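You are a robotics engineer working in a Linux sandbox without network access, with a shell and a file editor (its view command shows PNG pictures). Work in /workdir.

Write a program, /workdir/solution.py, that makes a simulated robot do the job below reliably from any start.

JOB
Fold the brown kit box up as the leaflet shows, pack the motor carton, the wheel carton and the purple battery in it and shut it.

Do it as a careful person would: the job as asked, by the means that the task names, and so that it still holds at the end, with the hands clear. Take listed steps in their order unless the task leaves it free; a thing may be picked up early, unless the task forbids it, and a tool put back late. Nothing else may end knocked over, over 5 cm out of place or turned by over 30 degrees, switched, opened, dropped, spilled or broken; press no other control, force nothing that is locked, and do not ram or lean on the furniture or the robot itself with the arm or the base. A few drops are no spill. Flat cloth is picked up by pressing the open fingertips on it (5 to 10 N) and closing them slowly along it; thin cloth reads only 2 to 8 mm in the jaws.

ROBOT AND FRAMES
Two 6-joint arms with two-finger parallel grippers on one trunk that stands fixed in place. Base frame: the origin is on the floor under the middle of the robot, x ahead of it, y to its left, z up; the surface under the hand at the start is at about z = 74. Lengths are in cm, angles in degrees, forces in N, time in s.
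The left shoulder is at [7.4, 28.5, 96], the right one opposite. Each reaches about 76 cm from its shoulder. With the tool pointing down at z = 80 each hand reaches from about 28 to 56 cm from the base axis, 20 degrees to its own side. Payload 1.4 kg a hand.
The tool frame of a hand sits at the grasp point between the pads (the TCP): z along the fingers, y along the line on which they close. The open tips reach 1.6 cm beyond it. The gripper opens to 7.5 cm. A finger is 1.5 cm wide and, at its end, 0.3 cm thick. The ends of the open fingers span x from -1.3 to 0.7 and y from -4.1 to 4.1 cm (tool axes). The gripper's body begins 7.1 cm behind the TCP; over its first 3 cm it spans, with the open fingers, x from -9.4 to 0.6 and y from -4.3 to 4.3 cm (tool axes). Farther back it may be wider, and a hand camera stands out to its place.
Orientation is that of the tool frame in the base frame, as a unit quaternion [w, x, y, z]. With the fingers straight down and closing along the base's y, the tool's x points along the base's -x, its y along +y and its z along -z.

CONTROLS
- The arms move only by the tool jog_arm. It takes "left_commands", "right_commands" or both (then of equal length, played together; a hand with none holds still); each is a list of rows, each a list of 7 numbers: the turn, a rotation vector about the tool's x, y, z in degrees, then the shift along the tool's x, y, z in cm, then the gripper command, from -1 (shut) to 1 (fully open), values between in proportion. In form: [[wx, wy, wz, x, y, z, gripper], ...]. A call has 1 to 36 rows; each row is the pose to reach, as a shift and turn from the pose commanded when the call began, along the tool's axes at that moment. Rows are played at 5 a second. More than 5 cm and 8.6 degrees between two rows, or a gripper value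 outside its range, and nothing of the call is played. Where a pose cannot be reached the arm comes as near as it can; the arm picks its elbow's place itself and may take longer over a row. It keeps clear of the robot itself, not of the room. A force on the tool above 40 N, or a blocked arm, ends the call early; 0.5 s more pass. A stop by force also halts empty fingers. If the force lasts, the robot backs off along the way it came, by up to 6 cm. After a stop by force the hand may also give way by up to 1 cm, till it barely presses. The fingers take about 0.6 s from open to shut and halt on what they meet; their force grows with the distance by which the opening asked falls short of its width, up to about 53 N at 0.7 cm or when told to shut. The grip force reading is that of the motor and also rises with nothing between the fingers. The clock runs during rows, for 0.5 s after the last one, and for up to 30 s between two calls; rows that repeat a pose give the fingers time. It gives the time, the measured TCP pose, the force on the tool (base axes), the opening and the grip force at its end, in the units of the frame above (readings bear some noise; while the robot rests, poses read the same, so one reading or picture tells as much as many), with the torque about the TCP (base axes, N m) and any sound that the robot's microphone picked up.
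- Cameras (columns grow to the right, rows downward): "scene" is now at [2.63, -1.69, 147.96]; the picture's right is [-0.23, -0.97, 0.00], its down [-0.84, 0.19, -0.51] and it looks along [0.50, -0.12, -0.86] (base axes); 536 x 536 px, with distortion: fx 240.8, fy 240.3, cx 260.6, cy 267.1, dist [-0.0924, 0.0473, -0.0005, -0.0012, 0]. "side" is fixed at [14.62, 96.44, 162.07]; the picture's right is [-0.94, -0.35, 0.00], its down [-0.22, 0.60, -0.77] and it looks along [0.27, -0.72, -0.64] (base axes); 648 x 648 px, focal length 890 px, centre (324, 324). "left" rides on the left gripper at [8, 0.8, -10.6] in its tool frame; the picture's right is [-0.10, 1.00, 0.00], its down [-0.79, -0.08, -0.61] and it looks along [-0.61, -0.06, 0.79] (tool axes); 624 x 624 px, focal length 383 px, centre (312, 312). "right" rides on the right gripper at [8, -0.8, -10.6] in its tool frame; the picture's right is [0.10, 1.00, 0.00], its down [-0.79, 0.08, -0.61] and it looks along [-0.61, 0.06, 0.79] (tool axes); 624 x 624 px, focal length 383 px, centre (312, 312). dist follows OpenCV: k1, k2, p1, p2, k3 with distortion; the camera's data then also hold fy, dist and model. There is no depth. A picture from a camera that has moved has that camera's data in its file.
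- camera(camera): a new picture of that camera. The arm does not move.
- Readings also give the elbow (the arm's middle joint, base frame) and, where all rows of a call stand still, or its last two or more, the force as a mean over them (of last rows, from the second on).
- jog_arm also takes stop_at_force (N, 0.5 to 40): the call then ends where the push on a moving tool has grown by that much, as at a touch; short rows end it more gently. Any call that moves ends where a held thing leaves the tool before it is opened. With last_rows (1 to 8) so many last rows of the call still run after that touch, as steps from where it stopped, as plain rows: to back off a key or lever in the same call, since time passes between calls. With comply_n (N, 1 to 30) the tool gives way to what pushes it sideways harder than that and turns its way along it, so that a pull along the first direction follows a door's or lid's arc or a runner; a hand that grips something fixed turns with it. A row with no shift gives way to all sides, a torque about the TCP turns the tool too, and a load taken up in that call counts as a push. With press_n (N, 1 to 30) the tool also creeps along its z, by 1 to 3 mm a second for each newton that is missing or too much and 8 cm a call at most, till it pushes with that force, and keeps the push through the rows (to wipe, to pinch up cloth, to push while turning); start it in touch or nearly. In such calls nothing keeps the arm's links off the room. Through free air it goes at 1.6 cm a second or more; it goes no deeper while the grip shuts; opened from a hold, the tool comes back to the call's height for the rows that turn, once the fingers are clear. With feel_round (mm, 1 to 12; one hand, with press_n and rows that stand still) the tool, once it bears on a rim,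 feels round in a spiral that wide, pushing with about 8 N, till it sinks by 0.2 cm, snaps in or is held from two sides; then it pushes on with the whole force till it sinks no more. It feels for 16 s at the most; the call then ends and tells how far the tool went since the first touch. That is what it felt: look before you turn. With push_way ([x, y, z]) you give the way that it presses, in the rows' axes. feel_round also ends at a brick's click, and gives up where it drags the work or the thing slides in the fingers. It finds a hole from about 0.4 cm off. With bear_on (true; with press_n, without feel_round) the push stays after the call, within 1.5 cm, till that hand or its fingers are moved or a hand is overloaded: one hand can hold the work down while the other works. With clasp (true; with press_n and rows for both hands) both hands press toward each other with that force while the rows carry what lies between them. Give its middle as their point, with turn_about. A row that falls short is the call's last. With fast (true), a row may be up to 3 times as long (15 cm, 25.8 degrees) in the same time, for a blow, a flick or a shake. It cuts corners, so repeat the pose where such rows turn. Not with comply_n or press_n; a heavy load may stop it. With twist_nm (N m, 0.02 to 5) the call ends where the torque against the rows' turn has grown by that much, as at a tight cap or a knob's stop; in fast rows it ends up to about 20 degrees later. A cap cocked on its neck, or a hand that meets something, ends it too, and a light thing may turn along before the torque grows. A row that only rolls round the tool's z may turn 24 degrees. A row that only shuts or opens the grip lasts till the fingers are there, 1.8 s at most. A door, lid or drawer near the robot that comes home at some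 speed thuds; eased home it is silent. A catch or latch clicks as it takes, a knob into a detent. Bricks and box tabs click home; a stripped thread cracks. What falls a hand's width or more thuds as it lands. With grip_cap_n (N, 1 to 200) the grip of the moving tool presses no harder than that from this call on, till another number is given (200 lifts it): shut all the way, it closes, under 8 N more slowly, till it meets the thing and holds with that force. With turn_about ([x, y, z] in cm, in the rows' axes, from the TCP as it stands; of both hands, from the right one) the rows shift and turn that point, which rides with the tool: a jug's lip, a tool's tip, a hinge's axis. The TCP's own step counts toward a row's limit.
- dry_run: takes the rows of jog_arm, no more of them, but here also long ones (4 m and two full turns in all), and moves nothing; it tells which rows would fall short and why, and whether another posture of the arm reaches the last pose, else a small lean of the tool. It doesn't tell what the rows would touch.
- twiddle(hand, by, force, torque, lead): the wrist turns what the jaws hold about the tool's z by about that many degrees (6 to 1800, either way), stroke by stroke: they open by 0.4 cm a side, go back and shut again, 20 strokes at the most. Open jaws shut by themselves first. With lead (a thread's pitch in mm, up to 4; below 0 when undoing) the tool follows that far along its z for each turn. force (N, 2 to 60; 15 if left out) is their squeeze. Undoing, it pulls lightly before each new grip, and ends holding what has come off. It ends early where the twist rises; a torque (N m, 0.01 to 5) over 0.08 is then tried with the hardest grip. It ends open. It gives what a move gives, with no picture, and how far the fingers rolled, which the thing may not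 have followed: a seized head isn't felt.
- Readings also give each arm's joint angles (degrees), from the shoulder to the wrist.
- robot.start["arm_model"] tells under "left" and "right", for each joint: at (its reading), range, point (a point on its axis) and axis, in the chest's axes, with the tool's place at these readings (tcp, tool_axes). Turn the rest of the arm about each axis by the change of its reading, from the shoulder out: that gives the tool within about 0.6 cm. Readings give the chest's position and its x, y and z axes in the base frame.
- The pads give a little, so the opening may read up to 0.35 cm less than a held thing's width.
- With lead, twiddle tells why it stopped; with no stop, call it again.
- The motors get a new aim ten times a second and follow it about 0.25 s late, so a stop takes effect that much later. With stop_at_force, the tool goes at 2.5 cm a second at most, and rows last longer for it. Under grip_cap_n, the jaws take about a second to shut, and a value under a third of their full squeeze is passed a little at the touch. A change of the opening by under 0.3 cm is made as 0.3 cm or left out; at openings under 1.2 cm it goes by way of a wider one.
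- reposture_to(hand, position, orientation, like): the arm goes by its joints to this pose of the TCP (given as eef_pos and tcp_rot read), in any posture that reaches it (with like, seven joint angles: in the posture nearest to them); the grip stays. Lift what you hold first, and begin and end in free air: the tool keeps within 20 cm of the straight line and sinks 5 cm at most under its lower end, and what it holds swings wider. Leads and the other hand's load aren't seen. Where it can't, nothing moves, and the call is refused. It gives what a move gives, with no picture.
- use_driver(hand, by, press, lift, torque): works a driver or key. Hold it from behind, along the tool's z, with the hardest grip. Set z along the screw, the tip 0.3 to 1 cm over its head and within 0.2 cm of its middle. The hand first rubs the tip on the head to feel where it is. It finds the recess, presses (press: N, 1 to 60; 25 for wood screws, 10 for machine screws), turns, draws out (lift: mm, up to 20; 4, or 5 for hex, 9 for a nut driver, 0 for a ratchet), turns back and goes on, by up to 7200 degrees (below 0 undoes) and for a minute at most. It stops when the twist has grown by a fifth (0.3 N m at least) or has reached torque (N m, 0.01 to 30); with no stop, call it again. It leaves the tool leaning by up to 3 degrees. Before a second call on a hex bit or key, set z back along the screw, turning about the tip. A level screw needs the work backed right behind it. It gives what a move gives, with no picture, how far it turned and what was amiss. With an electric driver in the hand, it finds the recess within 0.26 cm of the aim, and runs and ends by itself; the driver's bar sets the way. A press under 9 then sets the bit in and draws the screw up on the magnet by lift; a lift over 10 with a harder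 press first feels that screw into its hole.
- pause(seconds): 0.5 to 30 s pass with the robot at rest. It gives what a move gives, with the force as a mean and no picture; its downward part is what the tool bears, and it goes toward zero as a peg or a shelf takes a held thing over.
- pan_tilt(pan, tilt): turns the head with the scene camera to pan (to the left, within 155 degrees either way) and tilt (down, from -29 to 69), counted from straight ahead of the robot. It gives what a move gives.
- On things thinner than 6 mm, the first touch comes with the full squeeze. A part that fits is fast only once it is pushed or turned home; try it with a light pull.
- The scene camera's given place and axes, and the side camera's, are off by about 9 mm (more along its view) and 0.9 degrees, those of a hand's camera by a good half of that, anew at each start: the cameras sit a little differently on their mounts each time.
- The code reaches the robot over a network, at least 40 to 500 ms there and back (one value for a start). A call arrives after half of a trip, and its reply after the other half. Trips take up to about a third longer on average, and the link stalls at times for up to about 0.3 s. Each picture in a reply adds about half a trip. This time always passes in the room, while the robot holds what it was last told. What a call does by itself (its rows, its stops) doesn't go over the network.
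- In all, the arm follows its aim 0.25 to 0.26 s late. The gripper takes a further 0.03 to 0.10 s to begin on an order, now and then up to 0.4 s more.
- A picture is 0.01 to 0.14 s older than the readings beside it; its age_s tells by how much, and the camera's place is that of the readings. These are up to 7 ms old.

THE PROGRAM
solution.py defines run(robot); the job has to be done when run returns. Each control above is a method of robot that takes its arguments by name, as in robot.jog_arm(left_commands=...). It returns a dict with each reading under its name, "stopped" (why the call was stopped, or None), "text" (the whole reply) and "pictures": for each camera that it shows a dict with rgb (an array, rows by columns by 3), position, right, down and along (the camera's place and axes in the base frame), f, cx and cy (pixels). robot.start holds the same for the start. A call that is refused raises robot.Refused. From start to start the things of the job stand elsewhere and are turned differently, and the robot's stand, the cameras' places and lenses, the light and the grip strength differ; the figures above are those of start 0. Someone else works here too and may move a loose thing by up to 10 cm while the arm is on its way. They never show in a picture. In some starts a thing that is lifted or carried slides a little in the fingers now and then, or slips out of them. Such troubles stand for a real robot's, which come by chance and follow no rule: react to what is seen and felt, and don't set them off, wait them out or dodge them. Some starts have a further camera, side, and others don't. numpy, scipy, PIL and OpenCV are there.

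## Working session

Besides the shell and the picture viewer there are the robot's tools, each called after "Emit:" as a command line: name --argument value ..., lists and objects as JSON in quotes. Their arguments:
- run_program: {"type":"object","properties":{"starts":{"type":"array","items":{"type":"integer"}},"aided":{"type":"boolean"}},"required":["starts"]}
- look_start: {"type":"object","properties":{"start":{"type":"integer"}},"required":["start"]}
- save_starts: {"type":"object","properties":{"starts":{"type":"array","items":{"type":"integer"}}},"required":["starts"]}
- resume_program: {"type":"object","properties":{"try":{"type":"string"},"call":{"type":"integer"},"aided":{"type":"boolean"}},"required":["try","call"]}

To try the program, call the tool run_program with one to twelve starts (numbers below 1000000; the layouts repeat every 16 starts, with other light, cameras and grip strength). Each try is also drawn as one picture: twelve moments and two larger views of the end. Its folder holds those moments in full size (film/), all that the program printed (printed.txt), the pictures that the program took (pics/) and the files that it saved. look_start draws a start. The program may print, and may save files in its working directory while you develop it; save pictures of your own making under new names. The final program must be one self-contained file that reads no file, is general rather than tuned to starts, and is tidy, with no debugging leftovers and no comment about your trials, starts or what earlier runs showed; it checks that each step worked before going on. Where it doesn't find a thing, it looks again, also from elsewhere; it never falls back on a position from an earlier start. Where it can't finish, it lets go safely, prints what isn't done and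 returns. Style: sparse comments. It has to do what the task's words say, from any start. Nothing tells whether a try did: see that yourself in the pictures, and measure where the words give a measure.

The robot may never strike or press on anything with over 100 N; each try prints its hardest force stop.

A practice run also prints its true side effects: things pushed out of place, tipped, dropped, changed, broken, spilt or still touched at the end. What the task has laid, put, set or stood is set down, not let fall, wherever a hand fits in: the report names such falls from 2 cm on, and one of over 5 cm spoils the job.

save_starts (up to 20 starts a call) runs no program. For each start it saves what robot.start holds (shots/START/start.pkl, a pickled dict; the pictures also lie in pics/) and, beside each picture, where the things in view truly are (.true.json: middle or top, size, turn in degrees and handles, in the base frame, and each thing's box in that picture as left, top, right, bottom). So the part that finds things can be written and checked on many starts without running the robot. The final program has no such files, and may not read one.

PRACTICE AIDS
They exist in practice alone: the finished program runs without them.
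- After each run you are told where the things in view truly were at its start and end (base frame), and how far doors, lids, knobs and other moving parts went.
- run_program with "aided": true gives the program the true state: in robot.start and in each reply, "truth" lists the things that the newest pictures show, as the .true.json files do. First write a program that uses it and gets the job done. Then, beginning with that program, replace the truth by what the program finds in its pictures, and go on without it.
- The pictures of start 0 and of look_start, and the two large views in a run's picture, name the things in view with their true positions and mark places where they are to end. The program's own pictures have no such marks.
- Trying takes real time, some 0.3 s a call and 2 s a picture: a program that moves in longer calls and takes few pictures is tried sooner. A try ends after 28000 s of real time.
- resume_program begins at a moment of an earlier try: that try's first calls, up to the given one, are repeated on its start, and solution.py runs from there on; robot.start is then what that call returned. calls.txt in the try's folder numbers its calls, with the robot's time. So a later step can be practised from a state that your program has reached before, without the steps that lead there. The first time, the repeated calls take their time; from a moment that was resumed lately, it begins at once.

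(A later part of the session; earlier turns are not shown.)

```bash
cd /workdir && wc -l dev/*.py && cat dev/look.py && cat tmp/ev.py
```

```text
    17 dev/an1.py
    23 dev/an2.py
   154 dev/base.py
    61 dev/base0.py
   275 dev/body.py
    12 dev/calls.py
    22 dev/coll.py
   178 dev/debug.py
    25 dev/e1.py
    25 dev/e10.py
    29 dev/e11.py
    17 dev/e12.py
     2 dev/e13.py
    34 dev/e14.py
    38 dev/e15.py
    34 dev/e16.py
    13 dev/e17.py
    40 dev/e18.py
    49 dev/e19.py
    23 dev/e2.py
    51 dev/e20.py
    52 dev/e21.py
    52 dev/e22.py
    41 dev/e23.py
    46 dev/e24.py
    48 dev/e25.py
    59 dev/e26.py
    64 dev/e27.py
    59 dev/e28.py
    51 dev/e29.py
    18 dev/e3.py
    26 dev/e30.py
    62 dev/e31.py
    19 dev/e32.py
     6 dev/e33.py
     6 dev/e34.py
    24 dev/e35.py
    10 dev/e36.py
    17 dev/e37.py
    10 dev/e38.py
    11 dev/e39.py
    34 dev/e4.py
     4 dev/e40.py
     5 dev/e41.py
    17 dev/e42.py
     3 dev/e43.py
     5 dev/e44.py
     3 dev/e45.py
     8 dev/e46.py
     9 dev/e47.py
     6 dev/e48.py
     5 dev/e49.py
    33 dev/e5.py
     5 dev/e50.py
     7 dev/e51.py
     4 dev/e52.py
    12 dev/e53.py
     3 dev/e54.py
     3 dev/e55.py
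    19 dev/e56.py
     3 dev/e57.py
    24 dev/e58.py
    20 dev/e59.py
    33 dev/e6.py
    23 dev/e60.py
    26 dev/e7.py
    28 dev/e8.py
    34 dev/e9.py
    21 dev/geo.py
   598 dev/job.py
   104 dev/kin.py
    18 dev/kin_test.py
    53 dev/lib.py
   144 dev/look.py
    92 dev/main.py
    62 dev/mock.py
    84 dev/model.py
    16 dev/mont.py
    51 dev/pack.py
   166 dev/see.py
   249 dev/sight.py
  3837 total


WAYS = 12


def line_maps(view, tolerances):
    """Per tolerance in pixels and per direction, the log odds that an edge of the model belongs at each pixel."""
    g = cv2.GaussianBlur(view.grey, (0, 0), 0.9)
    gx, gy, xx, xy, yy = (cv2.Sobel(g, -1, *d, ksize=3) for d in ((1, 0), (0, 1), (2, 0), (1, 1), (0, 2)))
    free, maps = view.free.astype(np.float32), []
    blur = lambda a, sigma: cv2.blur(cv2.blur(a, (int(1.2 * sigma) * 2 + 1,) * 2), (int(1.2 * sigma) * 2 + 1,) * 2)
    mean = lambda a, sigma: blur(a * free, sigma) / (blur(free, sigma) + 1e-3)
    u, v = np.mgrid[-9:10, -9:10][::-1]
    for way in np.arange(WAYS) * np.pi / WAYS:
        c, s = math.cos(way), math.sin(way)
        kernel = np.exp(-0.5 * ((u * c + v * s) / view.stroke) ** 2 - 0.5 * ((v * c - u * s) / 0.5) ** 2).astype(np.float32)
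        along = lambda a: cv2.filter2D(a, -1, kernel / kernel.sum())
        strength = np.hypot(along(c * gy - s * gx) / 2, np.maximum(along(s * s * xx - 2 * s * c * xy + c * c * yy), 0) * 1.5)
        strength = np.maximum(strength - 0.7 * np.hypot(along(c * gx + s * gy) / 2, 0), 0)
        odds = 1 - 1 / (1 + (strength / TUNE['level']) ** 3)
        usual = mean(odds, 16) + TUNE['floor']
        maps.append([np.log(TUNE['miss'] + mean(odds, t) / usual) * free for t in tolerances])
    return np.array(maps).swapaxes(0, 1)


TUNE = dict(level=0.05, floor=0.08, miss=0.45)


def lookup(view, maps, ends):
    """What the maps give for pieces of edge, from their two ends in the camera's frame."""
    a, b = (q[..., :2] / np.maximum(q[..., 2:], 1) * view.K.diagonal()[:2].astype(q.dtype) for q in ends)
    d, at = b - a, ((a + b) / 2 + view.K[:2, 2] + 0.5).astype(int)
    way = np.round(np.arctan2(d[..., 1], d[..., 0]) * (WAYS / np.pi)).astype(int) % WAYS
    within = ((at >= 0) & (at < maps.shape[:0:-1])).all(-1)
    at *= within[..., None]
    return maps[way, at[..., 1], at[..., 0]] * within * np.minimum(np.hypot(d[..., 0], d[..., 1]) / 11, 1)


def pieces(angles):
    """The panels' frames, and the middle and half length of each piece of edge."""
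    F, middles, halves = frames(angles), [], []
    shape = np.broadcast_shapes(*map(np.shape, angles.values()))
    for k, (R, t) in enumerate(F.values()):
        R = np.broadcast_to(R, shape + (3, 3)).swapaxes(-1, -2)
        middles.append(SITE_AT[SITE_PANEL == k] @ R + t[..., None, :])
        halves.append(SITE_HALF[SITE_PANEL == k] @ R)
    return F, np.concatenate(middles, -2), np.concatenate(halves, -2)


def rate(views, poses, angles, level):
    """How well the views show the box with these angles, which may be arrays of guesses."""
    F, P, half = pieces(angles)
    fit = sum((lookup(v, v.maps[level], [(P + s * half - p) @ R for s in (-1, 1)]) * ~hidden(F, p, P)).sum(-1) for v, (p, R) in zip(views, poses))
    return fit + 20 * np.minimum(P[..., 2].min(-1) + 0.5, 0)


def sweep(views, box, reach, step, turns, level, count=1):
    """The likeliest places of the box around its present one."""
    F, P, half = pieces(box.angles)
    axis = np.arange(-reach, reach + 0.01, step)
    shifts = np.array(list(itertools.product(axis, axis, [0])))
    fits = np.zeros((len(turns), len(shifts)))
    for view in views:
        shown = np.flatnonzero(~hidden(F, box.local(view.p), P))[::1 + (len(shifts) > 200)]
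        for fit, turn in zip(fits, turns):
            b = box.moved(*(box.place + (0, 0, turn)), box.tilt)
            ends = [((P[shown] + s * half[shown]) @ b.R.T + b.o - view.p) @ view.R for s in (-1, 1)]
            fit += lookup(view, view.maps[level], [q.astype(np.float32) + (shifts @ view.R).astype(np.float32)[:, None] for q in ends]).sum(1)
    places = (box.place + shifts + np.reshape(turns, (-1, 1, 1)) * Z).reshape(-1, 3)
    fits, best = fits.ravel(), []
    for _ in range(count):
        best.append(places[fits.argmax()])
        fits[(abs(places - best[-1]) < (2.5, 2.5, 7)).all(1)] = -np.inf
    return best


RANGES = {'side': (0, 126), 'ear': (-56, 126), 'front wall': (0, 91), 'wall top': (0, 91), 'inner wall': (0, 101),
          'back wall': (-8, 91), 'lid': (-20, 97), 'flap': (-56, 121), 'wing': (-8, 121)}
RANGES = {n: next(r for k, r in RANGES.items() if n.endswith(k)) for n in NAMES[1:]}


def seen_from(views, box):
    return [(box.local(v.p), box.R.T @ v.R) for v in views]


def surprise(expected, angles):
    """The cost of angles that lie far from all that are expected."""
    values, weight = expected
    return weight * np.log1p((np.abs(np.subtract.outer(angles, values)).min(-1) / 7) ** 2)


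def bend(views, box, expected, level):
    """Tries each crease over its whole range, and chained ones in pairs; an angle that is not expected has to show clearly."""
    poses = seen_from(views, box)
    pairs = [p for p in (('back wall', 'lid'), ('front wall', 'wall top'), ('wall top', 'inner wall')) if p[0] in expected and not level]
    for names in pairs + [(n,) for n in expected]:
        axes = [np.arange(*RANGES[n], 6 if len(names) == 2 else 4 - level) for n in names]
        if len(names) == 2:
            axes = [a[surprise(expected[n], a) < 5.6] for a, n in zip(axes, names)]
        guesses = dict(zip(names, (g.ravel() for g in np.meshgrid(*(np.r_[a, box.angles[n]] for a, n in zip(axes, names))))))
        fit = rate(views, poses, {**box.angles, **guesses}, level) - sum(surprise(expected[n], a) for n, a in guesses.items())
        box.angles.update({n: a[fit.argmax()] for n, a in guesses.items()})


def polish(views, box, loose, sigmas):
    """Fits place and angles to the edges, allowing for small errors in the cameras' poses. Returns the scores and those poses."""
    n = 3 + len(loose)

    def state(x):
        b = box.moved(*x[:3], box.tilt)
        return ([(p + d[:3], R @ turned(d[3:])) for (p, R), d in zip(seen_from(views, b), x[n:].reshape(-1, 6))],
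                {**box.angles, **dict(zip(loose, x[3:]))})
    x = np.r_[box.place, [box.angles[k] for k in loose], np.zeros(6 * len(views))]
    spread = np.concatenate([(1, 1, 3), [TUNE['spread']] * len(loose), *[np.repeat(v.error, 3) for v in views]])
    x, info, _, scores = refine(views, state, x, spread, sigmas)
    box.move(*x[:3], box.tilt)
    box.angles.update(zip(loose, x[3:]))
    return scores, state(x)[0]


TUNE.update(spread=3, worked=1.5, idle=4.5, trouble=2.5)


def perceive(views, box, expected, reach=12, turn=15):
    """The state of the box that fits the views best, searched for around the given one, and how well its edges show."""
    for v in views:
        v.maps = line_maps(v, v.tolerances)
    found = []
    for place in sweep(views, box, reach, 1.0, np.arange(-turn, turn + 1, 3), 0, 2):
        b = box.moved(*place)
        b.move(*sweep(views, b, 1.5, 0.5, np.arange(-3, 3.1, 1.5), 0)[0])
        bend(views, b, expected, 0)
        b.move(*sweep(views, b, 0.75, 0.25, np.arange(-2, 2.1, 1), 1)[0])
        found.append((rate(views, seen_from(views, b), b.angles, 1) - sum(surprise(e, b.angles[n]) for n, e in expected.items()), len(found), b))
    b = max(found)[2]
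    bend(views, b, expected, 1)
    scores, poses = polish(views, b, list(expected), (4, 3, 2, 1.5, 1))
    return b, np.concatenate(scores).mean()


def expectations(box, before, trouble):
    """For each crease that can move: its angles before and after the step, and how much it takes to believe another."""
    loose = [n for n in box.angles if n not in LOCKED or before['inner wall'] < 85]
    return {n: ((before[n], box.angles[n]), TUNE['worked'] if before[n] != box.angles[n] else TUNE['trouble'] if trouble else TUNE['idle']) for n in loose}
import os; os.environ['OMP_NUM_THREADS']=os.environ['OPENBLAS_NUM_THREADS']='1'
exec(open('/workdir/dev/lib.py').read()); cv2.setNumThreads(1)
from multiprocessing import Pool
exec(os.environ.get('T',''))
def one(f):
    k=case(f); t=k['true']; b=k['pred']; before=k['before'].angles
    if t.tilt: return None
    if k['step'].startswith('bend side') and b.angles[k['step'][10:]+' side']==87:
        s=k['step'][10:]; b.angles.update({s+' front ear':-15,s+' back ear':-15 if s=='left' else -4})
    b.move(*b.place); rng=np.random.default_rng(k['call'])
    if os.environ.get('SHIFT'): b.move(*(b.place+rng.uniform(-1,1,3)*(7,7,12)))
    trouble=before==b.angles and not k['step'].startswith(('tow','drag','pack','move')) or bool(os.environ.get('TROUBLE'))
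    if os.environ.get('TROUBLE'): b.angles=dict(before)
    t0=time.time(); r,q=perceive(k['views'],b,expectations(b,before,trouble)); t0=time.time()-t0
    polish(k['views'],t,[],(6,4,3,2,1.5,1))
    return os.path.basename(f)[2:-4],k['step'],r.place-t.place,{n:(a,r.angles[n]) for n,a in k['angles'].items() if not (before['inner wall']>85 and n in LOCKED)},q,t0
if __name__=='__main__':
    fs=sorted(glob.glob(f'/workdir/tmp/set/b_*{sys.argv[2] if len(sys.argv)>2 else ""}*'))[::int(sys.argv[1])]
    with Pool(2) as p: res=[r for r in p.map(one,fs,1) if r]
    pickle.dump(res,open('/workdir/tmp/ev.pkl','wb'))
    d=np.array([r[2] for r in res]); print(len(res),'time',np.mean([r[5] for r in res]).round(1),'pose max',abs(d).max(0),'quality',np.percentile([r[4] for r in res],[0,5,50]))
    for r in res:
        if (abs(r[2])>(.4,.4,1.2)).any() or r[4]<1.0: print('  POSE',r[0],r[1],r[2],round(r[4],2))
    for n in NAMES[1:]:
        rows=[(r[0],*r[3][n]) for r in res if n in r[3]]
        if not rows: continue
        e=np.array([r[2]-r[1] for r in rows])
        print(SHORT[n],len(e),'bias %.1f'%np.median(e),np.percentile(abs(e),[50,90,100]).round(1),' '.join(f'{f}:{a:.0f}>{b:.0f}' for f,a,b in sorted(rows,key=lambda r:-abs(r[2]-r[1]))[:5] if abs(a-b)>4))
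```

```bash
cd /workdir && cat dev/kin.py dev/model.py dev/see.py
```

```text
import collections
import contextlib
import itertools
import math
import re

import cv2
import numpy as np
from scipy.fft import fft2, ifft2
from scipy.optimize import least_squares
from scipy.spatial.transform import Rotation as Rot

X, Y, Z = np.eye(3)
DOWN = np.diag([-1.0, 1.0, -1.0])
HANDS = ('left', 'right')
SIDE = {'left': 1.0, 'right': -1.0}
LIMITS = np.array([[-148, 173], [-56, 118], [35, 175], [-88, 88], [2, 178], [-118, 118]], float)
V = lambda *a: np.array(a, float)


def quat_R(q):
    return Rot.from_quat([q[1], q[2], q[3], q[0]]).as_matrix()


def R_quat(R):
    q = Rot.from_matrix(R).as_quat()
    return [float(v) for v in (q[3], q[0], q[1], q[2])]


def unit(v):
    v = np.asarray(v, float)
    return v / np.linalg.norm(v)


def rot(axis, deg):
    return cv2.Rodrigues(unit(axis) * math.radians(deg))[0]


def rotvec(R):
    return np.degrees(Rot.from_matrix(R).as_rotvec())


TOOL0 = np.array([[0, 0, 1.0], [0, 1, 0], [-1, 0, 0]])


def fk(h, q, links=False):
    s = SIDE[h]
    R1 = rot(Z, -s * q[0])
    sh = V(6, 30 * s, 96) + R1 @ V(2, 0, 0)
    el = sh + R1 @ rot(Y, q[1]) @ V(0, 0, 26.4)
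    R3 = R1 @ rot(Y, q[1] + q[2] - 90)
    j4 = el + R3 @ V(24.5, 0, 6)
    R4 = R3 @ rot(Y, q[3])
    w = j4 + R4 @ V(7.4, 0, 0)
    R = R4 @ rot(Z, s * (q[4] - 90)) @ rot(X, -s * q[5]) @ TOOL0
    p = w + R @ V(4.4, 0, 16.63)
    return (p, R, (sh, el, j4, w, R4)) if links else (p, R)


def ik(h, p, R):
    s = SIDE[h]
    w = p - R @ V(4.4, 0, 16.63) - V(6, 30 * s, 96)
    yaw = math.degrees(math.atan2(w[1], w[0]))
    Rl = rot(Z, -yaw) @ R
    z = Rl[:, 2]
    side = math.degrees(math.asin(np.clip(z[1], -1, 1)))
    pitch = math.atan2(-z[2], z[0])
    r = math.hypot(w[0], w[1]) - 2 - 7.4 * math.cos(pitch)
    u = w[2] + 7.4 * math.sin(pitch)
    a, b, d = 26.4, math.hypot(24.5, 6), math.hypot(r, u)
    if d > a + b - 0.05 or d < 5:
        return None
    q2 = 90 - math.degrees(math.atan2(u, r) + math.acos((a * a + d * d - b * b) / (2 * a * d)))
    q3 = 180 - math.degrees(math.acos((a * a + b * b - d * d) / (2 * a * b))) + math.degrees(math.atan2(6, 24.5))
    pitch = math.degrees(pitch)
    M = (rot(Y, pitch) @ rot(Z, side)).T @ Rl @ TOOL0.T
    roll = math.degrees(math.atan2(M[2, 1], M[1, 1]))
    return V(-s * yaw, q2, q3, pitch + 90 - q2 - q3, 90 + s * side, -s * roll)


def margin(h, p, R):
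    q = ik(h, p, R)
    return -99.0 if q is None else float(min((q - LIMITS[:, 0]).min(), (LIMITS[:, 1] - q).min()))


def jacobian(h, q):
    p, R = fk(h, q)
    J = np.zeros((6, 6))
    for j in range(6):
        p2, R2 = fk(h, q + 0.01 * np.eye(6)[j])
        J[:3, j] = (p2 - p) / 0.01
        J[3:, j] = rotvec(R2 @ R.T) / 0.01
    return J


def turned(vector):
    return cv2.Rodrigues(np.radians(np.asarray(vector, float)))[0]


def tool(z, x):
    """The tool's axes with the fingers along z and the camera's side towards x."""
    z = unit(z)
    x = unit(np.asarray(x, float) - z * (z @ x))
    return np.column_stack([x, np.cross(z, x), z])

# The kit box in its own frame: u across, v towards the lid, w up, from the middle of the floor's underside.
CARD = 0.3


def _panels():
    both = lambda half: half + [(-u, v) for u, v in half[::-1]]
    P = {
        'floor': (None, None, both([(9.15, -8.65), (9.15, 8.62)])),
        'front wall': ('floor', (0, -8.65, 0, -1), both([(9.22, -13.45), (9.22, -8.65)])),
        'wall top': ('front wall', (0, -13.45, 0, -1), both([(8.85, -14.15), (8.85, -13.45)])),
        'inner wall': ('wall top', (0, -14.15, 0, -1), both([(3.2, -18.6), (3.4, -19.0), (6.6, -19.0), (6.8, -18.6), (8.6, -18.6), (8.8, -14.15)])),
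        'back wall': ('floor', (0, 8.62, 0, 1), both([(9.15, 8.62), (9.15, 13.5)])),
        'lid': ('back wall', (0, 13.5, 0, 1), both([(8.7, 13.5), (8.7, 29.75)])),
        'lid flap': ('lid', (0, 29.75, 0, 1), both([(8.2, 29.75), (7.0, 33.7)])),
    }
    for name, s in (('left', -1), ('right', 1)):
        m = lambda pts: [(s * u, v) for u, v in pts][::s]
        P[name + ' side'] = ('floor', (s * 9.15, 0, s, 0), m([(9.15, -8.3), (13.95, -8.3), (13.95, 8.33), (9.15, 8.33)]))
        P[name + ' front ear'] = (name + ' side', (0, -8.3, 0, -1), m([(9.4, -14.2), (12.7, -14.2), (13.7, -12.3), (13.7, -8.3), (9.4, -8.3)]))
        P[name + ' back ear'] = (name + ' side', (0, 8.33, 0, 1), m([(9.4, 8.33), (13.7, 8.33), (13.7, 12.0), (12.7, 13.8), (9.4, 13.8)]))
        P[name + ' lid wing'] = ('lid', (s * 8.7, 0, s, 0), m([(8.7, 14.1), (9.8, 14.5), (11.4, 16.15), (12.65, 18.4), (12.65, 27.5), (8.7, 29.0)]))
    return {n: (p, h, np.array(q, float)) for n, (p, h, q) in P.items()}


PANELS = _panels()
NAMES = list(PANELS)
SLOTS = [np.array([(s * 3.15, -8.25), (s * 3.15, -7.72), (s * 6.85, -7.72), (s * 6.85, -8.25)][::s]) for s in (-1, 1)]


def frames(angles):
    """For each panel the turn and shift that take it from the flat blank to its place. Angles may be arrays."""
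    F = {'floor': (np.eye(3), np.zeros(3))}
    for n, (parent, hinge, _) in PANELS.items():
        if parent:
            R, t = F[parent]
            u, v, du, dv = hinge
            at, K = V(u, v, CARD / 2), np.array([[0, 0, -du], [0, 0, -dv], [du, dv, 0]])
            a = np.radians(angles.get(n, 0.0))[..., None, None]
            H = np.eye(3) + np.sin(a) * K + (1 - np.cos(a)) * (K @ K)
            F[n] = R @ H, t + (R @ (at - H @ at)[..., None])[..., 0]
    return F


def _sites(step=1.3):
    """Short pieces of the cut edges and creases: panel, middle, half length as a vector, and the child for a crease."""
    out = []
    for k, (n, (parent, hinge, poly)) in enumerate(PANELS.items()):
        for ring in [poly] + (SLOTS if n == 'floor' else []):
            for a, b in zip(ring, np.roll(ring, -1, 0)):
                length = np.linalg.norm(b - a)
                count = max(1, round(length / step))
                for i in range(count if length > 0.8 else 0):
                    mid = a + (b - a) * (i + 0.5) / count
                    on = [c for c, (p, h, _) in PANELS.items() if n in (c, p) and h and abs((mid - h[:2]) @ h[2:]) < 0.01]
                    if n not in on:
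                        out.append((k, *mid, CARD / 2, *((b - a) / count / 2), 0, NAMES.index(on[0]) if on else -1))
    out = np.array(out)
    return out[:, 0].astype(int), out[:, 1:4], out[:, 4:7], out[:, 7].astype(int)


SITE_PANEL, SITE_AT, SITE_HALF, SITE_CHILD = _sites()


def inside(poly, q):
    a, b = poly[:, None], np.roll(poly, -1, 0)[:, None]
    with np.errstate(divide='ignore', invalid='ignore'):
        cross = ((a[..., 1] > q[:, 1]) != (b[..., 1] > q[:, 1])) & (
            q[:, 0] < a[..., 0] + (q[:, 1] - a[..., 1]) * (b[..., 0] - a[..., 0]) / (b[..., 1] - a[..., 1]))
    return cross.sum(0) % 2 == 1


def hidden(F, eye, P, slack=0.5):
    """Which of the points P some panel hides from the eye."""
    out, far = False, np.linalg.norm(P - eye, axis=-1)
    for n, (R, t) in F.items():
        e, q = np.broadcast_arrays((eye - t)[..., None, :] @ R, (P - t[..., None, :]) @ R)
        with np.errstate(divide='ignore', invalid='ignore'):
            s = (CARD / 2 - e[..., 2]) / (q[..., 2] - e[..., 2])
        cut = (s > 0) & ((1 - s) * far > slack) & (abs(q[..., 2] - CARD / 2) > 0.2)
        if cut.any():
            cut[cut] = inside(PANELS[n][2], e[cut][:, :2] + (q[cut] - e[cut])[:, :2] * s[cut][:, None])
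        out = out | cut
    return out

class View:
    """A picture with its camera; R holds the camera's right, down and along as columns."""
    def __init__(s, pic):
        s.rgb = pic['rgb']
        s.p, s.R = np.array(pic['position'], float), np.array([pic['right'], pic['down'], pic['along']], float).T
        s.K = np.array([[pic['f'], 0, pic['cx']], [0, pic.get('fy', pic['f']), pic['cy']], [0, 0, 1]], float)
        if 'dist' in pic:
            s.rgb = cv2.undistort(s.rgb, s.K, np.array(pic['dist'], float))
        c = cv2.GaussianBlur(s.rgb.astype(np.float32), (0, 0), 0.6)
        s.grey = np.log(c[..., :2].mean(2) + 10)
        s.free = np.ones(s.grey.shape, np.uint8)

    def project(s, P, pose=None):
        p, R = pose or (s.p, s.R)
        q = (P - p) @ R
        return q[..., :2] / np.maximum(q[..., 2:], 1e-3) * s.K.diagonal()[:2] + s.K[:2, 2]

    def ground(s, uv, z):
        d = np.concatenate([(uv - s.K[:2, 2]) / s.K.diagonal()[:2], np.ones_like(uv[..., :1])], -1) @ s.R.T
        return s.p + d * (z - s.p[2]) / d[..., 2:]

    def sample(s, image, uv):
        flat = uv.reshape(len(uv), -1, 2).astype(np.float32)
        return cv2.remap(image, flat, None, cv2.INTER_LINEAR, borderMode=cv2.BORDER_CONSTANT).reshape(uv.shape[:-1])


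def placed(angles):
    F = frames(angles)
    R = np.array([F[n][0] for n in NAMES])[SITE_PANEL]
    t = np.array([F[n][1] for n in NAMES])[SITE_PANEL]
    return F, R, np.einsum('nij,nj->ni', R, SITE_AT) + t


class Edges:
    """How well the picture shows each piece of edge, at offsets across its expected place."""
    def __init__(s, view, pose, angles, reach, which=None):
        eye = pose[0]
        F, R, P = placed(angles)
        half, up = np.einsum('nij,nj->ni', R, SITE_HALF), R[:, :, 2]
        out = np.cross(half, up)
        out /= np.linalg.norm(out, axis=1, keepdims=True)
        look = eye - P
        face = np.sign((look * up).sum(1))
        crease = SITE_CHILD >= 0
        bend = np.array([angles.get(n, 0.0) for n in NAMES])[SITE_CHILD] * crease
        shows = ~crease & ((look * out).sum(1) > 0)
        s.lift = np.where(shows, 0, face * CARD / 2)[:, None] * up
        s.lift -= (crease * face * CARD / 2 * np.tan(np.radians(np.clip(bend, 0, 100)) / 2))[:, None] * out
        P = P + s.lift
        uv = view.project(P, pose)
        along = (view.project(P + half, pose) - view.project(P - half, pose)) / 2
        length = np.linalg.norm(along, axis=1)
        normal = along[:, ::-1] * [-1, 1] / (length[:, None] + 1e-6)
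        across = lambda d: abs(((view.project(P + d, pose) - uv) * normal).sum(1))
        width = np.where(crease, across(0.3 * out), shows * across(CARD / 2 * up))
        ok = (((P - eye) @ pose[1][:, 2]) > 4) & (length > 1.5) & (view.sample(view.free, uv) > 0)
        ok &= ~crease | (abs((look * up).sum(1)) > 0.15 * np.linalg.norm(look, axis=1))
        if which is not None:
            ok &= which
        ok[ok] = ~hidden(F, eye, P[ok])
        s.view, s.ids = view, np.flatnonzero(ok)
        s.uv, s.normal, s.lift = uv[ok], normal[ok], s.lift[ok]
        s.offsets = np.arange(-reach, reach + 0.1, 0.5)
        if not ok.any():
            s.odds = np.zeros((0, len(s.offsets)))
            return
        pad = 16
        steps = np.arange(-reach - pad / 2, reach + pad / 2 + 0.1, 0.5)
        grid = (s.uv[:, None, None] + steps[:, None, None] * s.normal[:, None, None]
                + np.linspace(-0.85, 0.85, 9)[:, None] * along[ok][:, None, None])
        grey, seen = view.sample(view.grey, grid).mean(2), view.sample(view.free, grid).min(2) > 0
        rows, mid = np.arange(len(grey))[:, None], np.arange(len(s.offsets)) + pad
        at = lambda k: grey[rows, mid + k]
        flank = np.clip(np.round(2 * width[ok] + 3), 4, pad).astype(int)[:, None]
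        core = np.clip(np.round(width[ok]), 1, 4).astype(int)[:, None]
        line = np.minimum(at(flank), at(-flank)) - (at(core) + at(0) + at(-core)) / 3
        step = abs(at(2) + at(3) - at(-2) - at(-3) - 0.3 * (at(8) - at(-8))) / 2
        flat = (crease & (bend < 20))[ok, None]
        sure = (shows & (width > 0.6))[ok, None]
        strength = np.where(flat, line / 0.018, np.where(sure, np.maximum(line / 0.05, np.minimum(step / 0.04, 0.8)),
                                                         np.maximum(line / 0.05, step / 0.025)))
        strength = np.maximum(strength, 0)
        odds = 0.05 + strength ** 2 / (1 + strength ** 2) * (1 + 0.15 * np.minimum(strength, 6))
        valid = seen[rows, mid] & seen[rows, mid + flank] & seen[rows, mid - flank]
        s.odds = np.where(valid, odds, 0.2)

    def shift(s, pose, P):
        return ((s.view.project(P[s.ids] + s.lift, pose) - s.uv) * s.normal).sum(1)

    def match(s, shift, sigma):
        """The likely offset of each piece near the given one, and its weight."""
        near = np.exp(-0.5 * ((s.offsets - shift[:, None]) / sigma) ** 2)
        w = near * s.odds ** 2
        total = w.sum(1) + 1e-9
        level = total / (near.sum(1) + 1e-9)
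        return (w * s.offsets).sum(1) / total, level / (level + 0.1)

    def score(s, shift):
        k = np.clip(np.round((shift - s.offsets[0]) * 2), 0, len(s.offsets) - 1).astype(int)
        return np.log(s.odds[np.arange(len(k)), k] / 0.2)


def refine(views, state, x0, spread, sigmas=(6, 4, 3, 2, 1.5, 1), which=None):
    """Fits x to the edges in the views; state(x) gives each camera's pose in the box's frame, and the angles."""
    x = np.array(x0, float)
    for sigma in sigmas:
        poses, angles = state(x)
        edges = [Edges(v, p, angles, np.ceil(3 * sigma + 2), which) for v, p in zip(views, poses)]

        def shifts(x):
            poses, angles = state(x)
            P = placed(angles)[2]
            return [e.shift(p, P) for e, p in zip(edges, poses)]
        zero = np.concatenate(shifts(x))
        J = np.array([np.concatenate(shifts(x + 0.01 * d)) - zero for d in np.eye(len(x))]).T / 0.01
        cuts, dx = np.cumsum([len(e.ids) for e in edges])[:-1], np.zeros(len(x))
        for _ in range(8):
            now = np.split(J @ dx, cuts)
            aim, w = map(np.concatenate, zip(*[e.match(d, sigma) for e, d in zip(edges, now)]))
            w = w / (1.0 + 0.3 * sigma ** 2)
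            info = J.T @ (J * w[:, None])
            new = np.linalg.solve(info + np.diag(spread ** -2.0), J.T @ (w * aim) + (x0 - x) / spread ** 2)
            dx += 1.5 * (new - dx)
        x += dx
    scores = [e.score(d) for e, d in zip(edges, np.split(J @ dx, cuts))]
    return x, info, edges, scores


def cardish(view):
    """Leaves out of the view what is not coloured like card or wood."""
    c = cv2.GaussianBlur(view.rgb.astype(np.float32), (0, 0), 1.5)
    warm = (c[..., 0] - c[..., 2]) / (c[..., 0] + 8)
    other = cv2.morphologyEx((warm < 0.3).astype(np.uint8), cv2.MORPH_OPEN, np.ones((7, 7)))
    view.free = 1 - cv2.dilate(other, np.ones((7, 7)))
    return view


def search(view, middle, reach, yaws, scale, count=4):
    """The likeliest places (x, y, yaw) of the flat blank within reach of middle."""
    n = cv2.getOptimalDFTSize(int(2 * (reach + 36) * scale))
    axis = (np.arange(n) - n // 2) / scale
    P = np.stack([*np.meshgrid(middle[0] + axis, middle[1] + axis), np.full((n, n), middle[2] + CARD)], -1)
    uv = view.project(P)
    seen = cv2.erode(view.sample(view.free, uv) * ((P - view.p) @ view.R[:, 2] > 3), np.ones((5, 5)))
    g = cv2.GaussianBlur(view.sample(cv2.GaussianBlur(view.grey, (0, 0), 0.1 + scale / 4), uv), (0, 0), 0.3 * scale)
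    xx, yy, xy = (cv2.Sobel(g, -1, *d, ksize=3) for d in ((2, 0), (0, 2), (1, 1)))
    lines = (xx - yy + 2j * xy) * (xx + yy > 0) * seen
    lines /= abs(lines) + 4 * np.median(abs(lines[lines != 0])) if lines.any() else 1
    spectrum = fft2(lines.astype(np.complex64))
    at = np.concatenate([SITE_AT + t * SITE_HALF for t in (-0.75, -0.25, 0.25, 0.75)]) @ [1, 1j, 0]
    way = np.tile(SITE_HALF @ [1, 1j, 0], 4)
    near = abs(axis) <= reach
    found = []
    for yaw in yaws:
        turn = np.exp(1j * np.radians(yaw))
        q, pattern = at * turn * scale, np.zeros((n, n), np.complex64)
        np.add.at(pattern, (np.round(q.imag).astype(int), np.round(q.real).astype(int)), -(way * turn) ** 2 / abs(way))
        fit = ifft2(spectrum * fft2(pattern).conj()).real[near][:, near]
        i, j = np.unravel_index(fit.argmax(), fit.shape)
        found.append((fit[i, j], middle[0] + axis[near][j], middle[1] + axis[near][i], yaw))
    best = []
    for _, *x in sorted(found, reverse=True):
        if all((abs(np.subtract(x, b)) > (2, 2, 3)).any() for b in best):
            best.append(np.array(x))
    return best[:count]
```

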